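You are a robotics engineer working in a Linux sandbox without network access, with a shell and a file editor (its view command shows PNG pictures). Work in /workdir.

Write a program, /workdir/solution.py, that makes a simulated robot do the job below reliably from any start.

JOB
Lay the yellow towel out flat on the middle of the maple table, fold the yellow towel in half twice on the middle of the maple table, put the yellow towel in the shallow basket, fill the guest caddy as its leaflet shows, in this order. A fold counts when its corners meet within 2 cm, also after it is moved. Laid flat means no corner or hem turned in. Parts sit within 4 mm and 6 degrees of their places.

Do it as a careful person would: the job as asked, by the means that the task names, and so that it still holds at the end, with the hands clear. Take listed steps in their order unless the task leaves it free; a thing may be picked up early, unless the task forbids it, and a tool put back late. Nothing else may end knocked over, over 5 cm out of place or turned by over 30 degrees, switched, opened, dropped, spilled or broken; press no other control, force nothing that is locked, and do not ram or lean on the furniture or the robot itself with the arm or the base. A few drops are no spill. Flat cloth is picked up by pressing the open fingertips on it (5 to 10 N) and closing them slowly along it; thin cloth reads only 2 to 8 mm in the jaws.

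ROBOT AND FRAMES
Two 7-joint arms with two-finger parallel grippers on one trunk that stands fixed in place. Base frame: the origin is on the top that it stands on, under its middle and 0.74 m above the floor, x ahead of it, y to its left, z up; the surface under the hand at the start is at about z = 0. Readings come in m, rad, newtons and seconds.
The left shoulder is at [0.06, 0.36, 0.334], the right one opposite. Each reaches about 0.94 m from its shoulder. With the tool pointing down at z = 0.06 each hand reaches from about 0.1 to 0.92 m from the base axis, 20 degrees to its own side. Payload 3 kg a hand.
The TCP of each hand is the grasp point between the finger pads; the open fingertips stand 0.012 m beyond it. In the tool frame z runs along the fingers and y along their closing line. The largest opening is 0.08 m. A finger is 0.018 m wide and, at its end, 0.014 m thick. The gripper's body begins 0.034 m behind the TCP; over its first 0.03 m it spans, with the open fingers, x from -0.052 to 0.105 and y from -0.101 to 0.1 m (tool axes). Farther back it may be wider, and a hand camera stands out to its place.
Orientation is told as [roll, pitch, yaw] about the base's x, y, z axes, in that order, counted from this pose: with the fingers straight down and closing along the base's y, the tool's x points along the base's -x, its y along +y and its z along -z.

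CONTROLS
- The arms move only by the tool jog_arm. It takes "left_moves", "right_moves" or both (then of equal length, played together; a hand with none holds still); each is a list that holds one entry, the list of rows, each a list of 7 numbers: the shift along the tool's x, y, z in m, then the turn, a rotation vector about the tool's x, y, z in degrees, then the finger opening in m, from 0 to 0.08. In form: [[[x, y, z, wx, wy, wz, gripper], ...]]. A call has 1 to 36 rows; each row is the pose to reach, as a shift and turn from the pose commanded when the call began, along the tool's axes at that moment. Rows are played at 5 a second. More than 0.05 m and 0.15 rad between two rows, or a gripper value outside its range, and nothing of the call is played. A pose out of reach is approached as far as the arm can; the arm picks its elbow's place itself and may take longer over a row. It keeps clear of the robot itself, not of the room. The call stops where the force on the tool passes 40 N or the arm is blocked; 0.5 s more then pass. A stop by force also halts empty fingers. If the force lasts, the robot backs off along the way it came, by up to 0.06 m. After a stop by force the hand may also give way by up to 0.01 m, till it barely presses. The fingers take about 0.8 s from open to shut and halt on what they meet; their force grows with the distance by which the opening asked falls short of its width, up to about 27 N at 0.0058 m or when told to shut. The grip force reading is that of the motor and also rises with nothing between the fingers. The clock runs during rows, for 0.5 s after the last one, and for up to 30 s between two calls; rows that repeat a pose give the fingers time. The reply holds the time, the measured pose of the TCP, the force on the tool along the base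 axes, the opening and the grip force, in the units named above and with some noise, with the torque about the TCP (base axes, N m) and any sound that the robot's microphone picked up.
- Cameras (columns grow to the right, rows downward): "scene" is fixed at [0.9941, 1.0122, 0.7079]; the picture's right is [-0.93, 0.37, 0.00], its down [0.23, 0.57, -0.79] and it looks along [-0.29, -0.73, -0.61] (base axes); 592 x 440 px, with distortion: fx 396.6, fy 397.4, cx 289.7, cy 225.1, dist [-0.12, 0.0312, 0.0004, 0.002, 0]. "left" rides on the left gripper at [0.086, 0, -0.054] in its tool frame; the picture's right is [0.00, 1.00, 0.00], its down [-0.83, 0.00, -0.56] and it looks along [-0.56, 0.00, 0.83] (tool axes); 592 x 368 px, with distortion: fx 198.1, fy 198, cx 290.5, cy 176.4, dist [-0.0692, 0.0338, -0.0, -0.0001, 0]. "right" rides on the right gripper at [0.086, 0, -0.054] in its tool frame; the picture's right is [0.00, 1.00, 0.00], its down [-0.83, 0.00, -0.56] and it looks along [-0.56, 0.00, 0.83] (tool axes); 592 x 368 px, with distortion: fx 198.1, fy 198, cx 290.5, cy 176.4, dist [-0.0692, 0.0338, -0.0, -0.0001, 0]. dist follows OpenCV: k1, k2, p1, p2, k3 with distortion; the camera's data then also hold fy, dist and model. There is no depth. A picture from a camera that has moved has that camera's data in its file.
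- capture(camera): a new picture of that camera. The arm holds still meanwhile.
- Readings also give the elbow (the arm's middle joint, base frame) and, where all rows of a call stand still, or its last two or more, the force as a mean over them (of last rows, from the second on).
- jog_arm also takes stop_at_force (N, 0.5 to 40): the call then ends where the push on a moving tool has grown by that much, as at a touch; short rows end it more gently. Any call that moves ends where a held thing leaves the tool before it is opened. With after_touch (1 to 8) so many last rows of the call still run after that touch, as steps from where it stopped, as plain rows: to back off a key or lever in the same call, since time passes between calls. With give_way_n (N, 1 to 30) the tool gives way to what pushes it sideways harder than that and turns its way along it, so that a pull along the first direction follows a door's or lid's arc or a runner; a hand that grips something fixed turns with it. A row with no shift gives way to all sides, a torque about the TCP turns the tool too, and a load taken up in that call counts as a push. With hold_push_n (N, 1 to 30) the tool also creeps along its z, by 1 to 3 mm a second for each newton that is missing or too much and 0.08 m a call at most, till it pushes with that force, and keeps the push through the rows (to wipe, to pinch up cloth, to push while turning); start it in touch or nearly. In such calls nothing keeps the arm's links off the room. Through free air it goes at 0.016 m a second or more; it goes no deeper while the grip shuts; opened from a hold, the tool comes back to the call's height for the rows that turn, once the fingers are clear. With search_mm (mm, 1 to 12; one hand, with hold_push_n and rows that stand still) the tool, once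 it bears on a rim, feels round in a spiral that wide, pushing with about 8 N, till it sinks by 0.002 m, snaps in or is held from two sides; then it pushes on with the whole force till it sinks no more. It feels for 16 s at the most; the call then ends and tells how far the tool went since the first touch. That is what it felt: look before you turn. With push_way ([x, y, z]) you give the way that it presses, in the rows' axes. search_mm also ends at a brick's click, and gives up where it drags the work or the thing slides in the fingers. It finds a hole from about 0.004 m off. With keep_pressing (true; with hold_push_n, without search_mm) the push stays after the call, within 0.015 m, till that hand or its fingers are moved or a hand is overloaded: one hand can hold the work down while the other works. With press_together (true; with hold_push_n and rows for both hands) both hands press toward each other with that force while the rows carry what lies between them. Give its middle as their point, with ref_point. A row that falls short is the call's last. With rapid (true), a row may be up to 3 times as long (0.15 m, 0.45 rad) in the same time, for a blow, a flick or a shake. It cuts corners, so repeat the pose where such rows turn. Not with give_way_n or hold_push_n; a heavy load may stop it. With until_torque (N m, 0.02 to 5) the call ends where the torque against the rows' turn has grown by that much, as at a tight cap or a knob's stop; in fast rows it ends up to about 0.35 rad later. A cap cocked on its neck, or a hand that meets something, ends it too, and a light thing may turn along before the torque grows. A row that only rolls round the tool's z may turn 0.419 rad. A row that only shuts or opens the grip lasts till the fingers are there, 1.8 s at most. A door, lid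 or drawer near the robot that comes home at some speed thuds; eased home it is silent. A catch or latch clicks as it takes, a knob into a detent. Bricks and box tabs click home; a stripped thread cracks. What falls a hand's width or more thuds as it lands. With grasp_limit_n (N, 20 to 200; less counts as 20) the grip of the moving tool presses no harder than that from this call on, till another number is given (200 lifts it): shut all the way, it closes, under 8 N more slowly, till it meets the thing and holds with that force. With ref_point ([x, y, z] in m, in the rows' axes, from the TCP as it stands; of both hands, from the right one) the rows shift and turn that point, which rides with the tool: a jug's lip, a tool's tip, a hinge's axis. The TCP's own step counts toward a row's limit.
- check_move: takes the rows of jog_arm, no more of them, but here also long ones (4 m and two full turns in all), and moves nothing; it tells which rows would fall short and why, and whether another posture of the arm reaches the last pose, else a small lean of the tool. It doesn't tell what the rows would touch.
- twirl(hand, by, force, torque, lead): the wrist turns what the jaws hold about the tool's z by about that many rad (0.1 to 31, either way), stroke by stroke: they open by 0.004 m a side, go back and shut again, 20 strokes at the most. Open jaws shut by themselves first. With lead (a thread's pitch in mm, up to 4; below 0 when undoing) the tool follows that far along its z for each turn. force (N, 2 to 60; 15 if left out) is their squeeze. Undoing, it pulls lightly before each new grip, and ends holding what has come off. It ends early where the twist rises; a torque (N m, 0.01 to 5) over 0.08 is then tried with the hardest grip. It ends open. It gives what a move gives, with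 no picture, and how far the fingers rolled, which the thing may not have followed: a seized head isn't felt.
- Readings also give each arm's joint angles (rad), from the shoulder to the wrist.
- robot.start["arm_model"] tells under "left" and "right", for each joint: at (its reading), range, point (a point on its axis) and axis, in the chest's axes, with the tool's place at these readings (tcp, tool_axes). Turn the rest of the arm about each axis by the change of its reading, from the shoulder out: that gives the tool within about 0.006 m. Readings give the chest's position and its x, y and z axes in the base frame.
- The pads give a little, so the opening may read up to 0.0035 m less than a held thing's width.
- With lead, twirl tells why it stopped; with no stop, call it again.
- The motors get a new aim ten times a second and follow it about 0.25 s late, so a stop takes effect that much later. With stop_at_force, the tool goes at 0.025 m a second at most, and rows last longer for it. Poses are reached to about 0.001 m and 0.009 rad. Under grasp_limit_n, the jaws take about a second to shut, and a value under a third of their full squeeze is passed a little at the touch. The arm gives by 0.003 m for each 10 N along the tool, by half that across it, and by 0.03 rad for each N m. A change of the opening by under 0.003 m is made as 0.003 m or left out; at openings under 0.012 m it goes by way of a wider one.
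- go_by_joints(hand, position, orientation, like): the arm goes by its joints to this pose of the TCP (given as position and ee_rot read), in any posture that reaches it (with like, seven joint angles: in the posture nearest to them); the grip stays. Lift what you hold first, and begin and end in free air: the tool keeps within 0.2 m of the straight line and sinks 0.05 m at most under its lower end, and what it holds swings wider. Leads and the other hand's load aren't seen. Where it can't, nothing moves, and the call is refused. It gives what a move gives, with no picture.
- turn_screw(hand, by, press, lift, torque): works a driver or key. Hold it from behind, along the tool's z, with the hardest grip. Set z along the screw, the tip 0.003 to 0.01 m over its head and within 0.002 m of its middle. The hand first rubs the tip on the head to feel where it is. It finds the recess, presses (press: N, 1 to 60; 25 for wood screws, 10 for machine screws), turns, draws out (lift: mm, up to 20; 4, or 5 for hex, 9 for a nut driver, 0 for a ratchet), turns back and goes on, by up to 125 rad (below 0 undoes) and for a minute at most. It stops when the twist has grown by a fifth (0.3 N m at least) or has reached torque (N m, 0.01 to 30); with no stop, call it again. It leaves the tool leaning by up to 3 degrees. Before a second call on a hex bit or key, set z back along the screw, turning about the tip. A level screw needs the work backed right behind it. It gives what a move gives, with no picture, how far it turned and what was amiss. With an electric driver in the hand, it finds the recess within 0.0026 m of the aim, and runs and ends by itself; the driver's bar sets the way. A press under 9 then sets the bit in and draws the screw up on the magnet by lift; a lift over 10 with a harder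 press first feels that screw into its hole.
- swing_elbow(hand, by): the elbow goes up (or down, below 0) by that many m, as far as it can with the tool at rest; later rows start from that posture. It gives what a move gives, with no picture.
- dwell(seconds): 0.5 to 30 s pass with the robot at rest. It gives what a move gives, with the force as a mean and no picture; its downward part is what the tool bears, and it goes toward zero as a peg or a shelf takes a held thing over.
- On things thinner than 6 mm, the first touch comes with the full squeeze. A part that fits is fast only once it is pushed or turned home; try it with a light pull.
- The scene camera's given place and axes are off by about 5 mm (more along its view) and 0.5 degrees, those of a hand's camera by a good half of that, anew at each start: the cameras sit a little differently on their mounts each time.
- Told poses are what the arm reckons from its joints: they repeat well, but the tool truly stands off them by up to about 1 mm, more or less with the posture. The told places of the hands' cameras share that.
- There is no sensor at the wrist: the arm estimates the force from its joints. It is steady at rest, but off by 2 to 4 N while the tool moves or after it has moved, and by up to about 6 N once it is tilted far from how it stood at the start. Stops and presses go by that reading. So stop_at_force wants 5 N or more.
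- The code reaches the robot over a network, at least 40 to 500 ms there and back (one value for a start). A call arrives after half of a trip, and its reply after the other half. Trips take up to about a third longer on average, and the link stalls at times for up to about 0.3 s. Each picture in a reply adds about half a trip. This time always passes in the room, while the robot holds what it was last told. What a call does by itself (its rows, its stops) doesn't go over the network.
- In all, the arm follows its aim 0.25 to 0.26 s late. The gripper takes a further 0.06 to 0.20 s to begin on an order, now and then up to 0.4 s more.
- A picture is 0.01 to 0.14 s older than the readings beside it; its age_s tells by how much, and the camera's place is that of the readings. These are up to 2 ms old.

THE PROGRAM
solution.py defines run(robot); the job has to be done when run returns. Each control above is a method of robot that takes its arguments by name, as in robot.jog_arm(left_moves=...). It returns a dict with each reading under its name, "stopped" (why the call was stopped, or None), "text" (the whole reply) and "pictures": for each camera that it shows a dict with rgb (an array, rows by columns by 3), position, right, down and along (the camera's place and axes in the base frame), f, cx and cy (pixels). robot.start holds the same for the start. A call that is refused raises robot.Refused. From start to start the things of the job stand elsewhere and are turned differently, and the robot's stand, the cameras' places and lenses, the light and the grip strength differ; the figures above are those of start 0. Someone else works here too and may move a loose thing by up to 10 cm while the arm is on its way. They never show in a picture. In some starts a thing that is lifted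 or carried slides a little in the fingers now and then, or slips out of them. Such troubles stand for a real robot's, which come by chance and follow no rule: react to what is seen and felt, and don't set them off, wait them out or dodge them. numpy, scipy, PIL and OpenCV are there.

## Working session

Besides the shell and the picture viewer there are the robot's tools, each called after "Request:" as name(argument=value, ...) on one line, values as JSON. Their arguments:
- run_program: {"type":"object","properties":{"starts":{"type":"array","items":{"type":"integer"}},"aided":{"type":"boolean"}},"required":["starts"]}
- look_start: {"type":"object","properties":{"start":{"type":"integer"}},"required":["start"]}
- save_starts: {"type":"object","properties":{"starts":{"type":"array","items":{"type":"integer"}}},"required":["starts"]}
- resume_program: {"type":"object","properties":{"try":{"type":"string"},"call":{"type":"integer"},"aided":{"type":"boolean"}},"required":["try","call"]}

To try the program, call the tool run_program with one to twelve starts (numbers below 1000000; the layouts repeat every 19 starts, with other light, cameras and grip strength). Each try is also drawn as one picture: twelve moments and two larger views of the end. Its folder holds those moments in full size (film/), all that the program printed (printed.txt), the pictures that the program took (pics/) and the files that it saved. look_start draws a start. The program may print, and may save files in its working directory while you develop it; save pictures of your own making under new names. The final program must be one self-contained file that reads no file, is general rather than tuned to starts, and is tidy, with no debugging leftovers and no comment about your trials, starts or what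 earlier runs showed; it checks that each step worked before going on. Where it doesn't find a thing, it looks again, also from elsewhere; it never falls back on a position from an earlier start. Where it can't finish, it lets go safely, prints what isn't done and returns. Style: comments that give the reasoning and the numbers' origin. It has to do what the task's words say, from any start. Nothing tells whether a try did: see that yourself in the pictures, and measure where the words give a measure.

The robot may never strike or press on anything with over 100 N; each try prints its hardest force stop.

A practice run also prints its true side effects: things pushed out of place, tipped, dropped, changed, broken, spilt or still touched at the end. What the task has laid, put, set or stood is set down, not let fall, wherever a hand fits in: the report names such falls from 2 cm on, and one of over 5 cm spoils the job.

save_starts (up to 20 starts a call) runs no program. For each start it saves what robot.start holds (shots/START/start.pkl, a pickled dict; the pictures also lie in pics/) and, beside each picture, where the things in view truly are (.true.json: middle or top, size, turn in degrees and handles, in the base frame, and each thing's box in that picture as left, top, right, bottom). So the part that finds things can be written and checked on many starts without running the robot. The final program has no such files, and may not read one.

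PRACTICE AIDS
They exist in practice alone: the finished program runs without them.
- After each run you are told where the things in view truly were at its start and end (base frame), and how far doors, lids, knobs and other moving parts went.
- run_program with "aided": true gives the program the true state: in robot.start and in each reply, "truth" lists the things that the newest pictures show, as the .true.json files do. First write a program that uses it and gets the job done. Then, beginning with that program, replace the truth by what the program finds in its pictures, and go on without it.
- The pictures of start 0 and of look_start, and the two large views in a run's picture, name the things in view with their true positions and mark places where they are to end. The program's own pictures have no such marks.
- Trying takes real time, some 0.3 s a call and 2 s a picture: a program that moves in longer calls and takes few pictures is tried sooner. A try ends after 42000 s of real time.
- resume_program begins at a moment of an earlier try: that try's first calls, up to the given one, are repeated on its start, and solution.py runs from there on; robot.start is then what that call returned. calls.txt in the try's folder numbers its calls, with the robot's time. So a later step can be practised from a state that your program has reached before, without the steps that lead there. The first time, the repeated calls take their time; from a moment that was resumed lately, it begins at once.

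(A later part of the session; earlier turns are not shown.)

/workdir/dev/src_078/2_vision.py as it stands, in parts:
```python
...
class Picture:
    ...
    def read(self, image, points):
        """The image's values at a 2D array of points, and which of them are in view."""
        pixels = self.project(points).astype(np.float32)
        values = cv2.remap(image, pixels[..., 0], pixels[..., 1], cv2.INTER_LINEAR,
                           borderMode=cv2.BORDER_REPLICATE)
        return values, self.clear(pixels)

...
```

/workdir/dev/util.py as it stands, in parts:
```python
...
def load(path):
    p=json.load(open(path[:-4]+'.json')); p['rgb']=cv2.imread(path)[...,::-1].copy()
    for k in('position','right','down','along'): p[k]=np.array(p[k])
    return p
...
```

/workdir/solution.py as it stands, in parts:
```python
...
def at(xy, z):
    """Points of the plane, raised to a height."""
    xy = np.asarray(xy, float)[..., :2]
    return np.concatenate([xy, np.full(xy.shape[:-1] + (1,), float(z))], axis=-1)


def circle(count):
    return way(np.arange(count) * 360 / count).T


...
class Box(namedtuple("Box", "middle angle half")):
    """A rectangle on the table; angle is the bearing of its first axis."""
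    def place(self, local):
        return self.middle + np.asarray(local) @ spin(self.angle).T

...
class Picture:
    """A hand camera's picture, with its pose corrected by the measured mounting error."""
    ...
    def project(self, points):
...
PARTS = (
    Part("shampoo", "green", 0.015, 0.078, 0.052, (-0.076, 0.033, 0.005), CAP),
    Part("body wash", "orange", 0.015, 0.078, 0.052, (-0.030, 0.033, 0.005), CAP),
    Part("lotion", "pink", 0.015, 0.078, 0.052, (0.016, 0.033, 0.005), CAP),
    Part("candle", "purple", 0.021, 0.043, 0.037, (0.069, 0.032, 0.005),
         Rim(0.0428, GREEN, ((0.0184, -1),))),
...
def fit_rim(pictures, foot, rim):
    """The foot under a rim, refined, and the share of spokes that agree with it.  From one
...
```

View /workdir/runs/078_start2002/film.png

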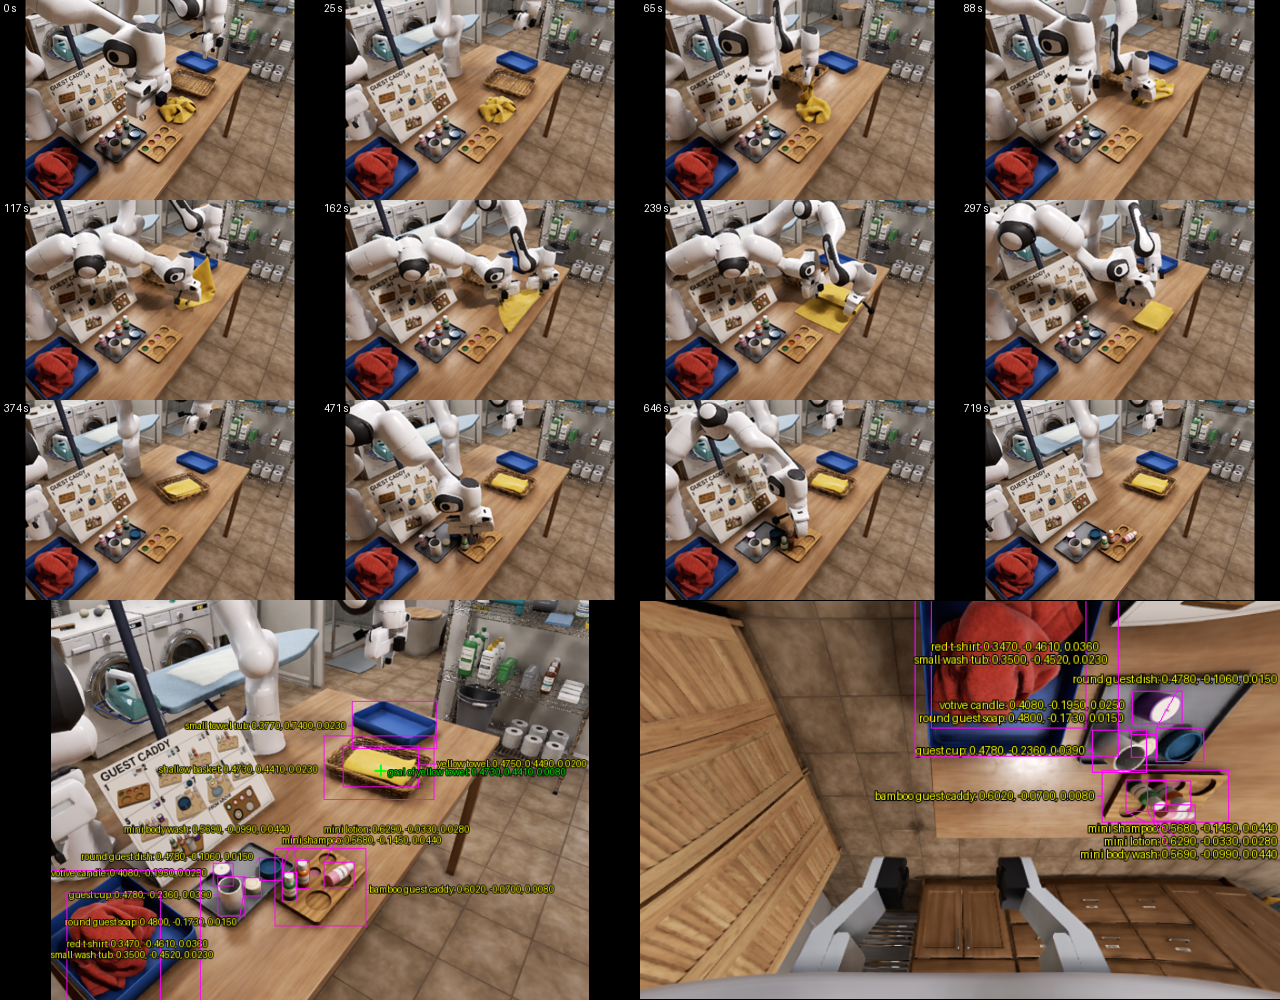

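```bash
cd /workdir; python3 - <<'E'
import sys,json,numpy as np,cv2,importlib.util
sp=importlib.util.spec_from_file_location('S','solution.py'); S=importlib.util.module_from_spec(sp); sp.loader.exec_module(S); S.note=lambda *a:None
from PIL import Image
def pic(n,mount):
    d=json.load(open(n+'.json')); d['rgb']=np.array(Image.open(n+'.png').convert('RGB')); return S.Picture(d,mount)
m=np.array([1.5,-1.7,-1.4,-8.1,-2.2,0.7])/1000
box=S.Box(np.array([0.602,-0.070]),88.8,None)
rows=[]
for part,ns in ((S.PARTS[1],(288,290)),(S.PARTS[2],(306,308)),(S.PARTS[2],(324,326))):
    seat=S.at(box.place(part.seat[:2]),0.005); P=[pic('runs/078_start2002/pics/%d_right'%n,m) for n in ns]
    f,sh=S.fit_rim(P,seat,part.rim); print((f-seat)*1000,sh,[( (S.fit_rim([p],seat,part.rim)[0]-seat)*1000).round(1) for p in P])
    row=[]
    for p in P:
        c=p.project(seat+S.UP*0.06).astype(int); im=cv2.resize(p.rgb[max(c[1]-40,0):max(c[1]-40,0)+80,c[0]-40:c[0]+40],None,fx=5,fy=5,interpolation=cv2.INTER_CUBIC); o=np.array([c[0]-40,max(c[1]-40,0)])
        for q in p.project(S.at(f[:2]+0.01*S.circle(16),f[2]+0.078)): cv2.circle(im,tuple(((q-o+.5)*5).astype(int)),1,(255,0,0),-1)
        for q in p.project(S.at(seat[:2]+0.01*S.circle(16),0.083)): cv2.circle(im,tuple(((q-o+.5)*5).astype(int)),1,(0,0,255),-1)
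        row.append(im)
    rows.append(np.vstack(row))
Image.fromarray(np.hstack(rows)).save('v/lot.png')
E
```

```text
[ 2.479 -1.991  0.75 ] 0.7708333333333334 [array([ 2.2, -1.9,  0. ]), array([ 3.3, -1.5,  0. ])]
[-0.111 -4.845  3.196] 0.7916666666666666 [array([ 0.2, -4.5,  0. ]), array([ 1.7, -2.1,  0. ])]
[-0.786 -4.628  3.358] 0.6979166666666666 [array([-0.4, -4.2,  0. ]), array([ 1.9, -2.3,  0. ])]
```

View /workdir/v/lot.png

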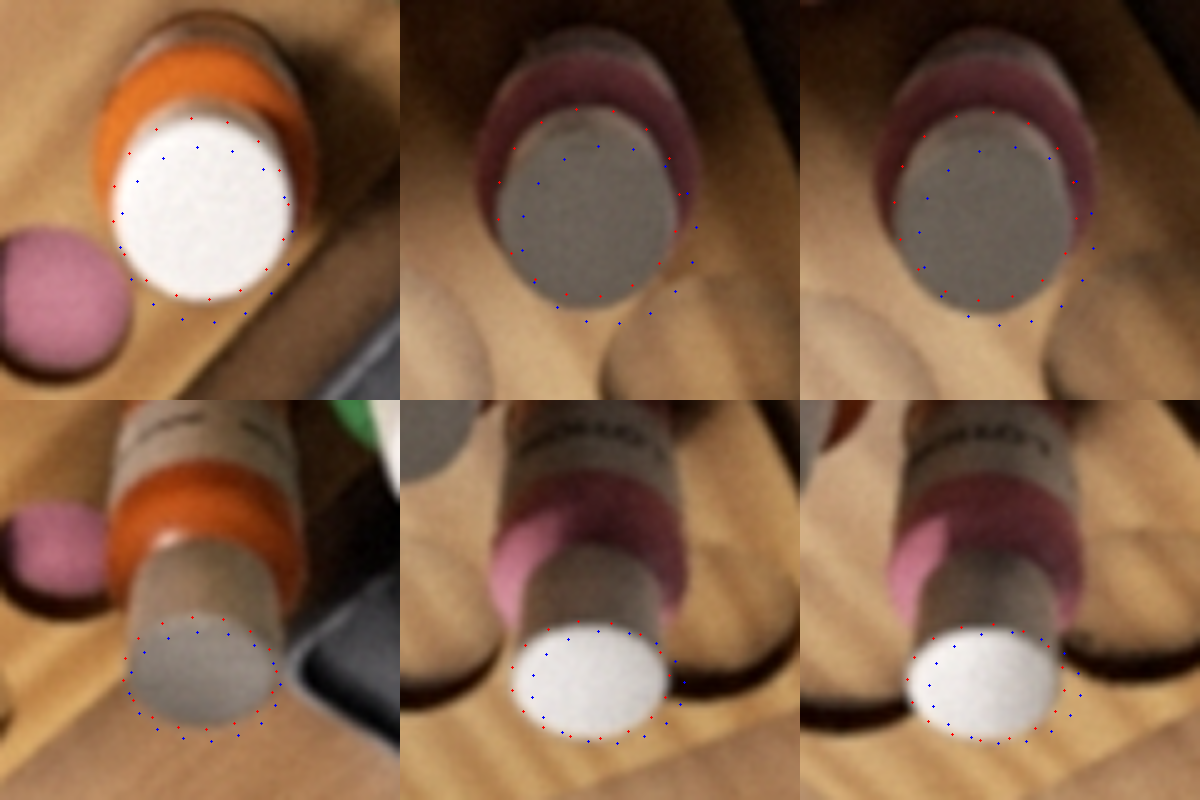

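```bash
cd /workdir; for d in runs/07[2367]_*; do python3 - $d <<'E'
import sys,re,numpy as np
L=open(sys.argv[1]+'/log.txt').read().splitlines(); w=None;S=None;out=[]
first=None
for l in L:
    if l.startswith('check 4'):
        v=eval(l.split()[2]); 
        if first is None: first=np.array(v); tot=np.array(v)
        else: tot=tot+v
    if l.startswith('check 2'): first=None
    if l.startswith('S ') and l.split()[1] in('open','pat'): S=l[8:].split('|'); 
    if l.startswith('smooth') and first is not None and S:
        p=l.split(); v=eval(p[1]); out.append('W %5.1f f%2.0f %s|%s|%s'%(tot[1]+v[1],float(p[2]),p[-1] if 'ledge' in l else '',S[0],S[3]))
        if '077' in sys.argv[1]: break
if out: print(sys.argv[1][5:],out[-1], '(%d)'%len(out))
E
done; grep -v merit runs/078_start2003/log.txt | sed -n '/smooth/,$p' | cut -c1-170 | head -70
```

```text
072_start903 W  -0.5 f12 |out -14   1  -1   0 | gap 16  (2)
072_start907 W  -4.6 f11 |out  -9   0   0  -3 | gap 9  (3)
072_start908 W  -5.0 f26 |out -21   0   0   8 | gap 62  (6)
072_start909 W   4.0 f16 |out -13   0   0 -15 | gap 18  (2)
072_start911 W -18.8 f 8 |out -25  -1   1   0 | gap 28  (6)
073_start1001 W  -0.9 f 8 |out -19   0   0  -3 | gap 20  (1)
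073_start1002 W   6.2 f14 |out -18   0   0 -14 | gap 18  (2)
073_start1003 W   2.7 f 8 |out  -7  -2   2   0 | gap 17  (2)
073_start1005 W   0.3 f13 |out  -5   0   0 -14 | gap 14  (3)
073_start1006 W -11.3 f11 |out  -8  -1   1 -13 | gap 17  (6)
073_start1007 W -27.4 f23 |out   0   1  -1  -9 | gap 11  (6)
073_start1008 W   1.8 f12 |out -58  -1   1 -12 | gap 62  (2)
073_start1009 W  11.1 f16 |out -21   0   0 -12 | gap 21  (1)
073_start1011 W -11.2 f11 |out  21  -6   6   6 | gap 27  (6)
073_start1012 W -17.3 f13 |out  -3  -1   1 -15 | gap 19  (6)
073_start1013 W  -4.6 f16 |out  -9  -1   1 -14 | gap 18  (3)
073_start1018 W -19.1 f12 |out -25   0   0 -14 | gap 26  (6)
076_start1301 W  10.0 f11 18|out -14   0   0 -15 | gap 20  (2)
076_start1302 W  -1.1 f12 14|out   1  -1   1 -15 | gap 22  (2)
076_start1303 W  -4.7 f10 3|out -19   0   0  -2 | gap 21  (2)
076_start1304 W   8.2 f13 14|out -12   0   0 -14 | gap 16  (2)
076_start1306 W  -4.0 f14 15|out  -5   0   0 -16 | gap 20  (2)
076_start1307 W  -8.0 f27 36|out  41   0   0   5 | gap 58  (2)
076_start1308 W  -0.2 f12 18|out  -9  -1   1 -18 | gap 22  (2)
076_start1309 W  -7.7 f12 18|out  -7  -1   1 -14 | gap 18  (2)
076_start1311 W   8.2 f11 15|out -16   0   0 -14 | gap 18  (2)
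076_start1312 W   1.8 f 9 16|out -22   0   0 -13 | gap 23  (2)
077_start1403 W   5.2 f16 15|out -21  -1   1 -14 | gap 23  (1)
077_start1404 W   4.5 f13 18|out -10  -1   1 -15 | gap 20  (1)
077_start1405 W  -3.9 f14 17|out  -4   0   0 -16 | gap 19  (1)
077_start1406 W   5.9 f10 8|out -22  -1   1  -5 | gap 22  (1)
077_start1407 W   0.3 f12 18|out -11   0   0 -14 | gap 19  (1)
077_start1408 W   9.8 f12 17|out  -6  -1   1 -15 | gap 18  (1)
077_start1409 W   2.2 f13 17|out -21   0   0 -16 | gap 23  (1)
077_start1410 W   1.2 f11 15|out  -5   1  -1 -11 | gap 18  (1)
077_start1411 W   3.0 f10 12|out  -8   0   0 -10 | gap 11  (1)
smooth [5.6,-0.8] 12.88 [5.2,-1.4] ledge 20
Trouble: the towel's corners no longer meet. 
look t=500/927 a0.27 215x145@486,406,7 f13
look t=504/931 a0.27 215x145@491,407,8 f15
smooth [5.7,-0.3] 13.92 [4.8,-3.1] ledge 20
Trouble: the towel's corners no longer meet. 
Trouble: the towel's corners no longer meet. 
look t=510/936 a0.29 221x149@487,407,7 f14
 pinched m0 [455.1,402.8,33.7,18.9,-78.1]
basket now (array([0.483, 0.407]), np.float64(12.0)) (array([0.281, 0.457]), np.float64(-90.0)) 537.9
slide grip 0.0112 [0.2,-3.0,2.5]
basket now (array([0.273, 0.464]), np.float64(90.0)) (array([0.281, 0.457]), np.float64(-90.0)) 558.9
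look t=562/1040 a0.19 164x139@553,132,100 f26
 pinched m1 [581.1,188.5,27.3,6.5,63.4]
 hangs 0.386
look t=591/1105 a0.40 323x144@540,272,93 f26
 pinched m1 [521.1,133.8,17.5,5.9,-118.9]
 hangs 0.52
trailed t=621/1165 a2.44 1547x210@684,883,79 f135
 pinched m1 [560.4,136.0,15.3,6.8,66.5]
SHORT stopped in row 6 (right hand): the held thing left the tool; the commanded pose is now the measured one [0.501,0.4,0.32,0.5,0.401,0.32] [0.501,-0.008,0.318,0.5,-0.0
Trouble: stopped in row 6 (right hand): the held thing left the tool; the commanded pose is now the measured one. 
look t=655/1228 a0.39 318x170@576,181,117 f84
 hem -3.723 [0.569,0.003] [0.431,0.291] True True
 by hem 0.3948 True
 pinched m1 [461.4,269.7,19.6,6.8,25.5] [573.2,44.0,15.2,7.4,25.9]
 taut 0.2133 0.3892 0.39 0.0062 0.0065
look t=694/1300 a0.62 429x192@607,214,86 f90
 hem -5.637 [0.481,0.099] [0.71,0.452] True True
 by hem 0.615 True
 pinched m1 [694.6,406.3,17.2,7.7,-33.5] [514.0,127.6,15.0,7.7,-32.9]
 taut 0.2915 0.3253 0.39 0.0065 0.0068
look t=728/1367 a0.88 414x242@585,190,91 f12
 hem -8.073 [0.48,-0.023] [0.47,0.394] True True
 by hem 0.8847 True
 pinched m1 [485.5,353.6,15.5,6.8,0.5] [488.2,20.9,15.3,6.2,1.4]
 taut 0.2925 0.3225 0.39 0.0047 0.0043
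look t=765/1425 a1.02 411x283@591,198,90 f21
 hem -7.608 [0.721,-0.01] [0.719,0.404] True True
 by hem 1.02 False
 pinched m1 [707.7,364.5,15.5,7.1,-0.0] [708.5,32.3,14.9,7.1,0.0]
 taut 0.2917 0.3216 0.39 0.0043 0.0047
look t=796/1477 a1.02 413x280@554,195,90 f10
look t=797/1478 a1.03 415x282@554,195,90 f10
look t=801/1481 a1.03 415x282@560,193,90 f11
check 1 [7.2,10.1] 10.51 [0.557,0.194] 90.45 ledge False
 pinched m1 [678.7,191.1,16.4,6.2,-180.3] [439.0,193.2,16.1,6.2,-0.3]
  lifted 0.0059 0.0059
  laid 0.0056 0.0056
look t=838/1552 a0.53 283x211@614,174,90 f6
look t=847/1558 a0.53 283x211@621,172,90 f6
check 2 [1.1,3.3] 6.06 [0.617,0.173] 89.8 ledge 2
 pinched m1 [701.8,169.9,20.8,8.4,-180.1] [537.4,172.6,19.2,10.5,-0.2]
  lifted 0.0047 0.0081
  laid 0.004 0.0077
look t=886/1634 a0.33 223x186@658,126,90 f52
look t=891/1637 a0.34 224x190@668,123,90 f54
check 4 [12.6,46.5] 52.91 [0.663,0.125] 89.69 ledge 51
Trouble: the towel's corners do not meet. 
look t=895/1640 a0.33 221x187@658,126,89 f53
look t=899/1643 a0.34 225x190@668,122,90 f54
check 4 [11.9,46.8] 53.47 [0.663,0.124] 89.56 ledge 51
Trouble: the towel's corners do not meet. 
Trouble: the towel's corners do not meet. 
look t=905/1647 a0.36 236x188@658,121,89 f50
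 pinched m1 [598.6,212.4,18.6,7.1,-50.1]
 hangs 0.4331
trailed t=932/1702 a1.12 1196x98@637,735,83 f56
 pinched m1 [576.0,166.8,16.9,7.1,103.9]
SHORT stopped in row 3 (right hand): the held thing left the tool; the commanded pose is now the measured one [0.574,0.166,0.084,0.576,0.167,0.147] [0.351,1.016,0.628,1.3
```

View /workdir/runs/078_start2003/film.png

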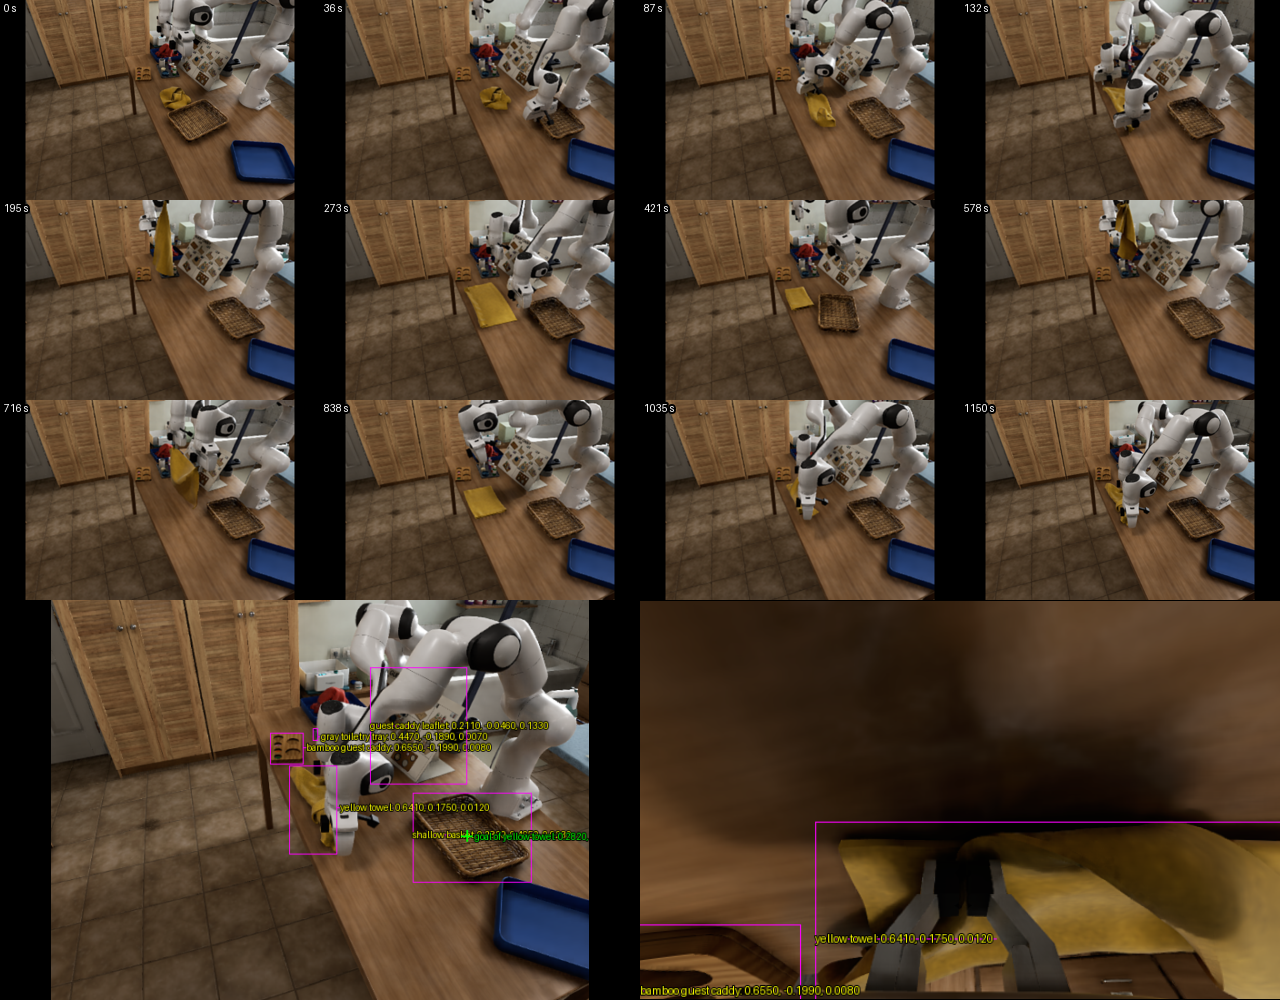

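```bash
cd /workdir; grep -v merit runs/078_start2003/log.txt | head -8 | cut -c1-200; head -30 runs/078_start2003/calls.txt | tr '\n' ';'; ls runs/078_start2003/pics/*.png | head -12; python3 - <<'E'
import glob,numpy as np
from PIL import Image
f=sorted(glob.glob('/workdir/runs/078_start2003/pics/*_left.png'))[:6]
ims=[np.array(Image.open(x).convert('RGB')) for x in f]; print(f)
Image.fromarray(np.vstack([np.hstack(ims[i:i+2]) for i in (0,2,4)])).save('/workdir/v/tub.png')
E
```

```text
room 0.1765 0.738 (array([0.493, 0.411]), 10.0) (array([ 0.442, -0.184]), 82.0) (array([ 0.652, -0.196]), -105.0) [0.19,0.632] [0.486,0.912]
basket now (array([0.491, 0.41 ]), 10.0) (array([0.281, 0.457]), -90.0) 18
slide grip 0.0112 [0.0,-1.9,0.9]
basket now (array([0.272, 0.466]), np.float64(90.0)) (array([0.281, 0.457]), -90.0) 43.3
towel plan [0.581,0.196] 0.1956 0.05557
look t=47/44 a0.30 208x170@540,188,80 f36
 pinched m1 [546.5,98.3,19.3,7.4,-48.8]
 hangs 0.4143
1 2.4 s jog_arm;2 3.4 s jog_arm;3 3.5 s capture;4 6.1 s jog_arm;5 6.2 s capture;6 6.9 s capture;7 8.3 s jog_arm;8 8.4 s capture;9 11.0 s jog_arm;10 11.1 s capture;11 12.1 s jog_arm;12 12.2 s capture;13 16.0 s jog_arm;14 16.1 s capture;15 18.0 s jog_arm;16 18.1 s capture;17 21.9 s jog_arm;18 23.8 s jog_arm;19 25.6 s jog_arm;20 27.8 s jog_arm;21 29.8 s jog_arm;22 31.6 s jog_arm;23 36.0 s jog_arm;24 37.6 s jog_arm;25 39.6 s jog_arm;26 41.7 s jog_arm;27 43.3 s jog_arm;28 43.4 s capture;29 47.0 s jog_arm;30 47.0 s capture;runs/078_start2003/pics/000_left.png
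runs/078_start2003/pics/000_right.png
runs/078_start2003/pics/000_scene.png
runs/078_start2003/pics/003_left.png
runs/078_start2003/pics/006_left.png
runs/078_start2003/pics/007_left.png
runs/078_start2003/pics/009_left.png
runs/078_start2003/pics/011_right.png
runs/078_start2003/pics/014_right.png
runs/078_start2003/pics/016_left.png
runs/078_start2003/pics/019_left.png
runs/078_start2003/pics/035_left.png
['/workdir/runs/078_start2003/pics/000_left.png', '/workdir/runs/078_start2003/pics/003_left.png', '/workdir/runs/078_start2003/pics/006_left.png', '/workdir/runs/078_start2003/pics/007_left.png', '/workdir/runs/078_start2003/pics/009_left.png', '/workdir/runs/078_start2003/pics/016_left.png']
```

View /workdir/v/tub.png

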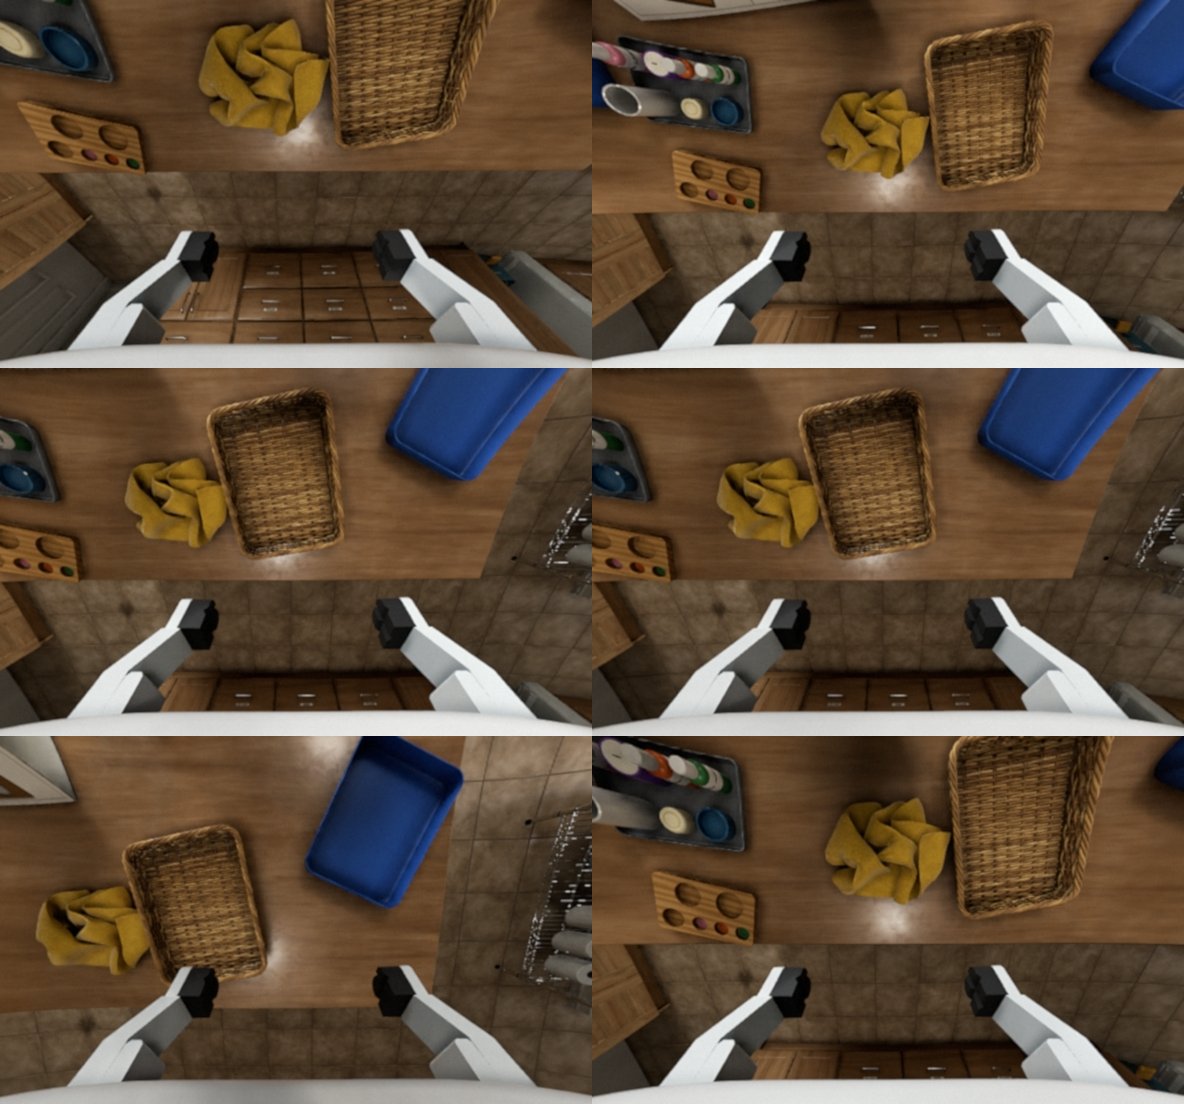

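```bash
cd /workdir; ls runs/078_start2003/film; python3 - <<'E'
import glob,numpy as np
from PIL import Image
f=sorted(glob.glob('/workdir/runs/078_start2003/film/*.png'))[:2]
a=np.hstack([np.array(Image.open(x).convert('RGB')) for x in f]); print(f,a.shape)
b=np.hstack([np.array(Image.open('/workdir/runs/078_start2003/pics/%s_left.png'%n).convert('RGB')) for n in ('019','035')])
Image.fromarray(np.vstack([a[:,:1184],b])).save('/workdir/v/tub.png')
E
for d in runs/0[67]*_start*; do s=${d##*start}; if [ $((s%19)) = 8 ] && [ -f $d/log.txt ]; then echo $d $(grep -E "^room|basket now" $d/log.txt | head -3 | sed 's/array//g; s/np.float64//g' | cut -c1-150); fi; done | tail -6
```

```text
00_0s.png
01_36s.png
02_87s.png
03_132s.png
04_195s.png
05_273s.png
06_421s.png
07_578s.png
08_716s.png
09_838s.png
10_1035s.png
11_1150s.png
['/workdir/runs/078_start2003/film/00_0s.png', '/workdir/runs/078_start2003/film/01_36s.png'] (400, 1280, 3)
runs/071_start806 room 0.1773 0.74 (([0.499, 0.415]), 10.0) (([ 0.443, -0.187]), 81.0) (([ 0.654, -0.198]), -104.0) [0.19,0.632] [0.486,0.904] basket now (([0.501, 0.415]), 10.0) (([0.281, 0.457]), -90.0) 19.6 basket now (([0.278, 0.457]), (-88.0)) (([0.281, 0.457]), -90.0) 42.8
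runs/072_start901 room 0.1712 0.74 (([0.496, 0.409]), 10.0) (([ 0.448, -0.186]), 83.0) (([ 0.655, -0.196]), -106.0) [0.19,0.626] [0.486,0.906] basket now (([0.497, 0.409]), 10.0) (([0.281, 0.451]), -90.0) 22.8 basket now (([0.275, 0.439]), (-88.0)) (([0.281, 0.451]), -90.0) 45.6
runs/075_start1205 room 0.1764 0.744 (([0.501, 0.413]), 10.0) (([ 0.44 , -0.189]), 83.0) (([ 0.651, -0.202]), -104.0) [0.19,0.629] [0.486,0.909] basket now (([0.498, 0.413]), 10.0) (([0.281, 0.456]), -90.0) 24.2 basket now (([0.279, 0.451]), (-88.0)) (([0.281, 0.456]), -90.0) 49.5
runs/076_start1300 room 0.1695 0.742 (([0.5 , 0.406]), 10.0) (([ 0.444, -0.191]), 82.0) (([ 0.652, -0.203]), -105.0) [0.19,0.623] [0.486,0.895] basket now (([0.499, 0.406]), 10.0) (([0.281, 0.45 ]), -90.0) 22 basket now (([0.279, 0.44 ]), (-88.0)) (([0.281, 0.45 ]), -90.0) 44
runs/078_start2003 room 0.1765 0.738 (([0.493, 0.411]), 10.0) (([ 0.442, -0.184]), 82.0) (([ 0.652, -0.196]), -105.0) [0.19,0.632] [0.486,0.912] basket now (([0.491, 0.41 ]), 10.0) (([0.281, 0.457]), -90.0) 18 basket now (([0.272, 0.466]), (90.0)) (([0.281, 0.457]), -90.0) 43.3
```

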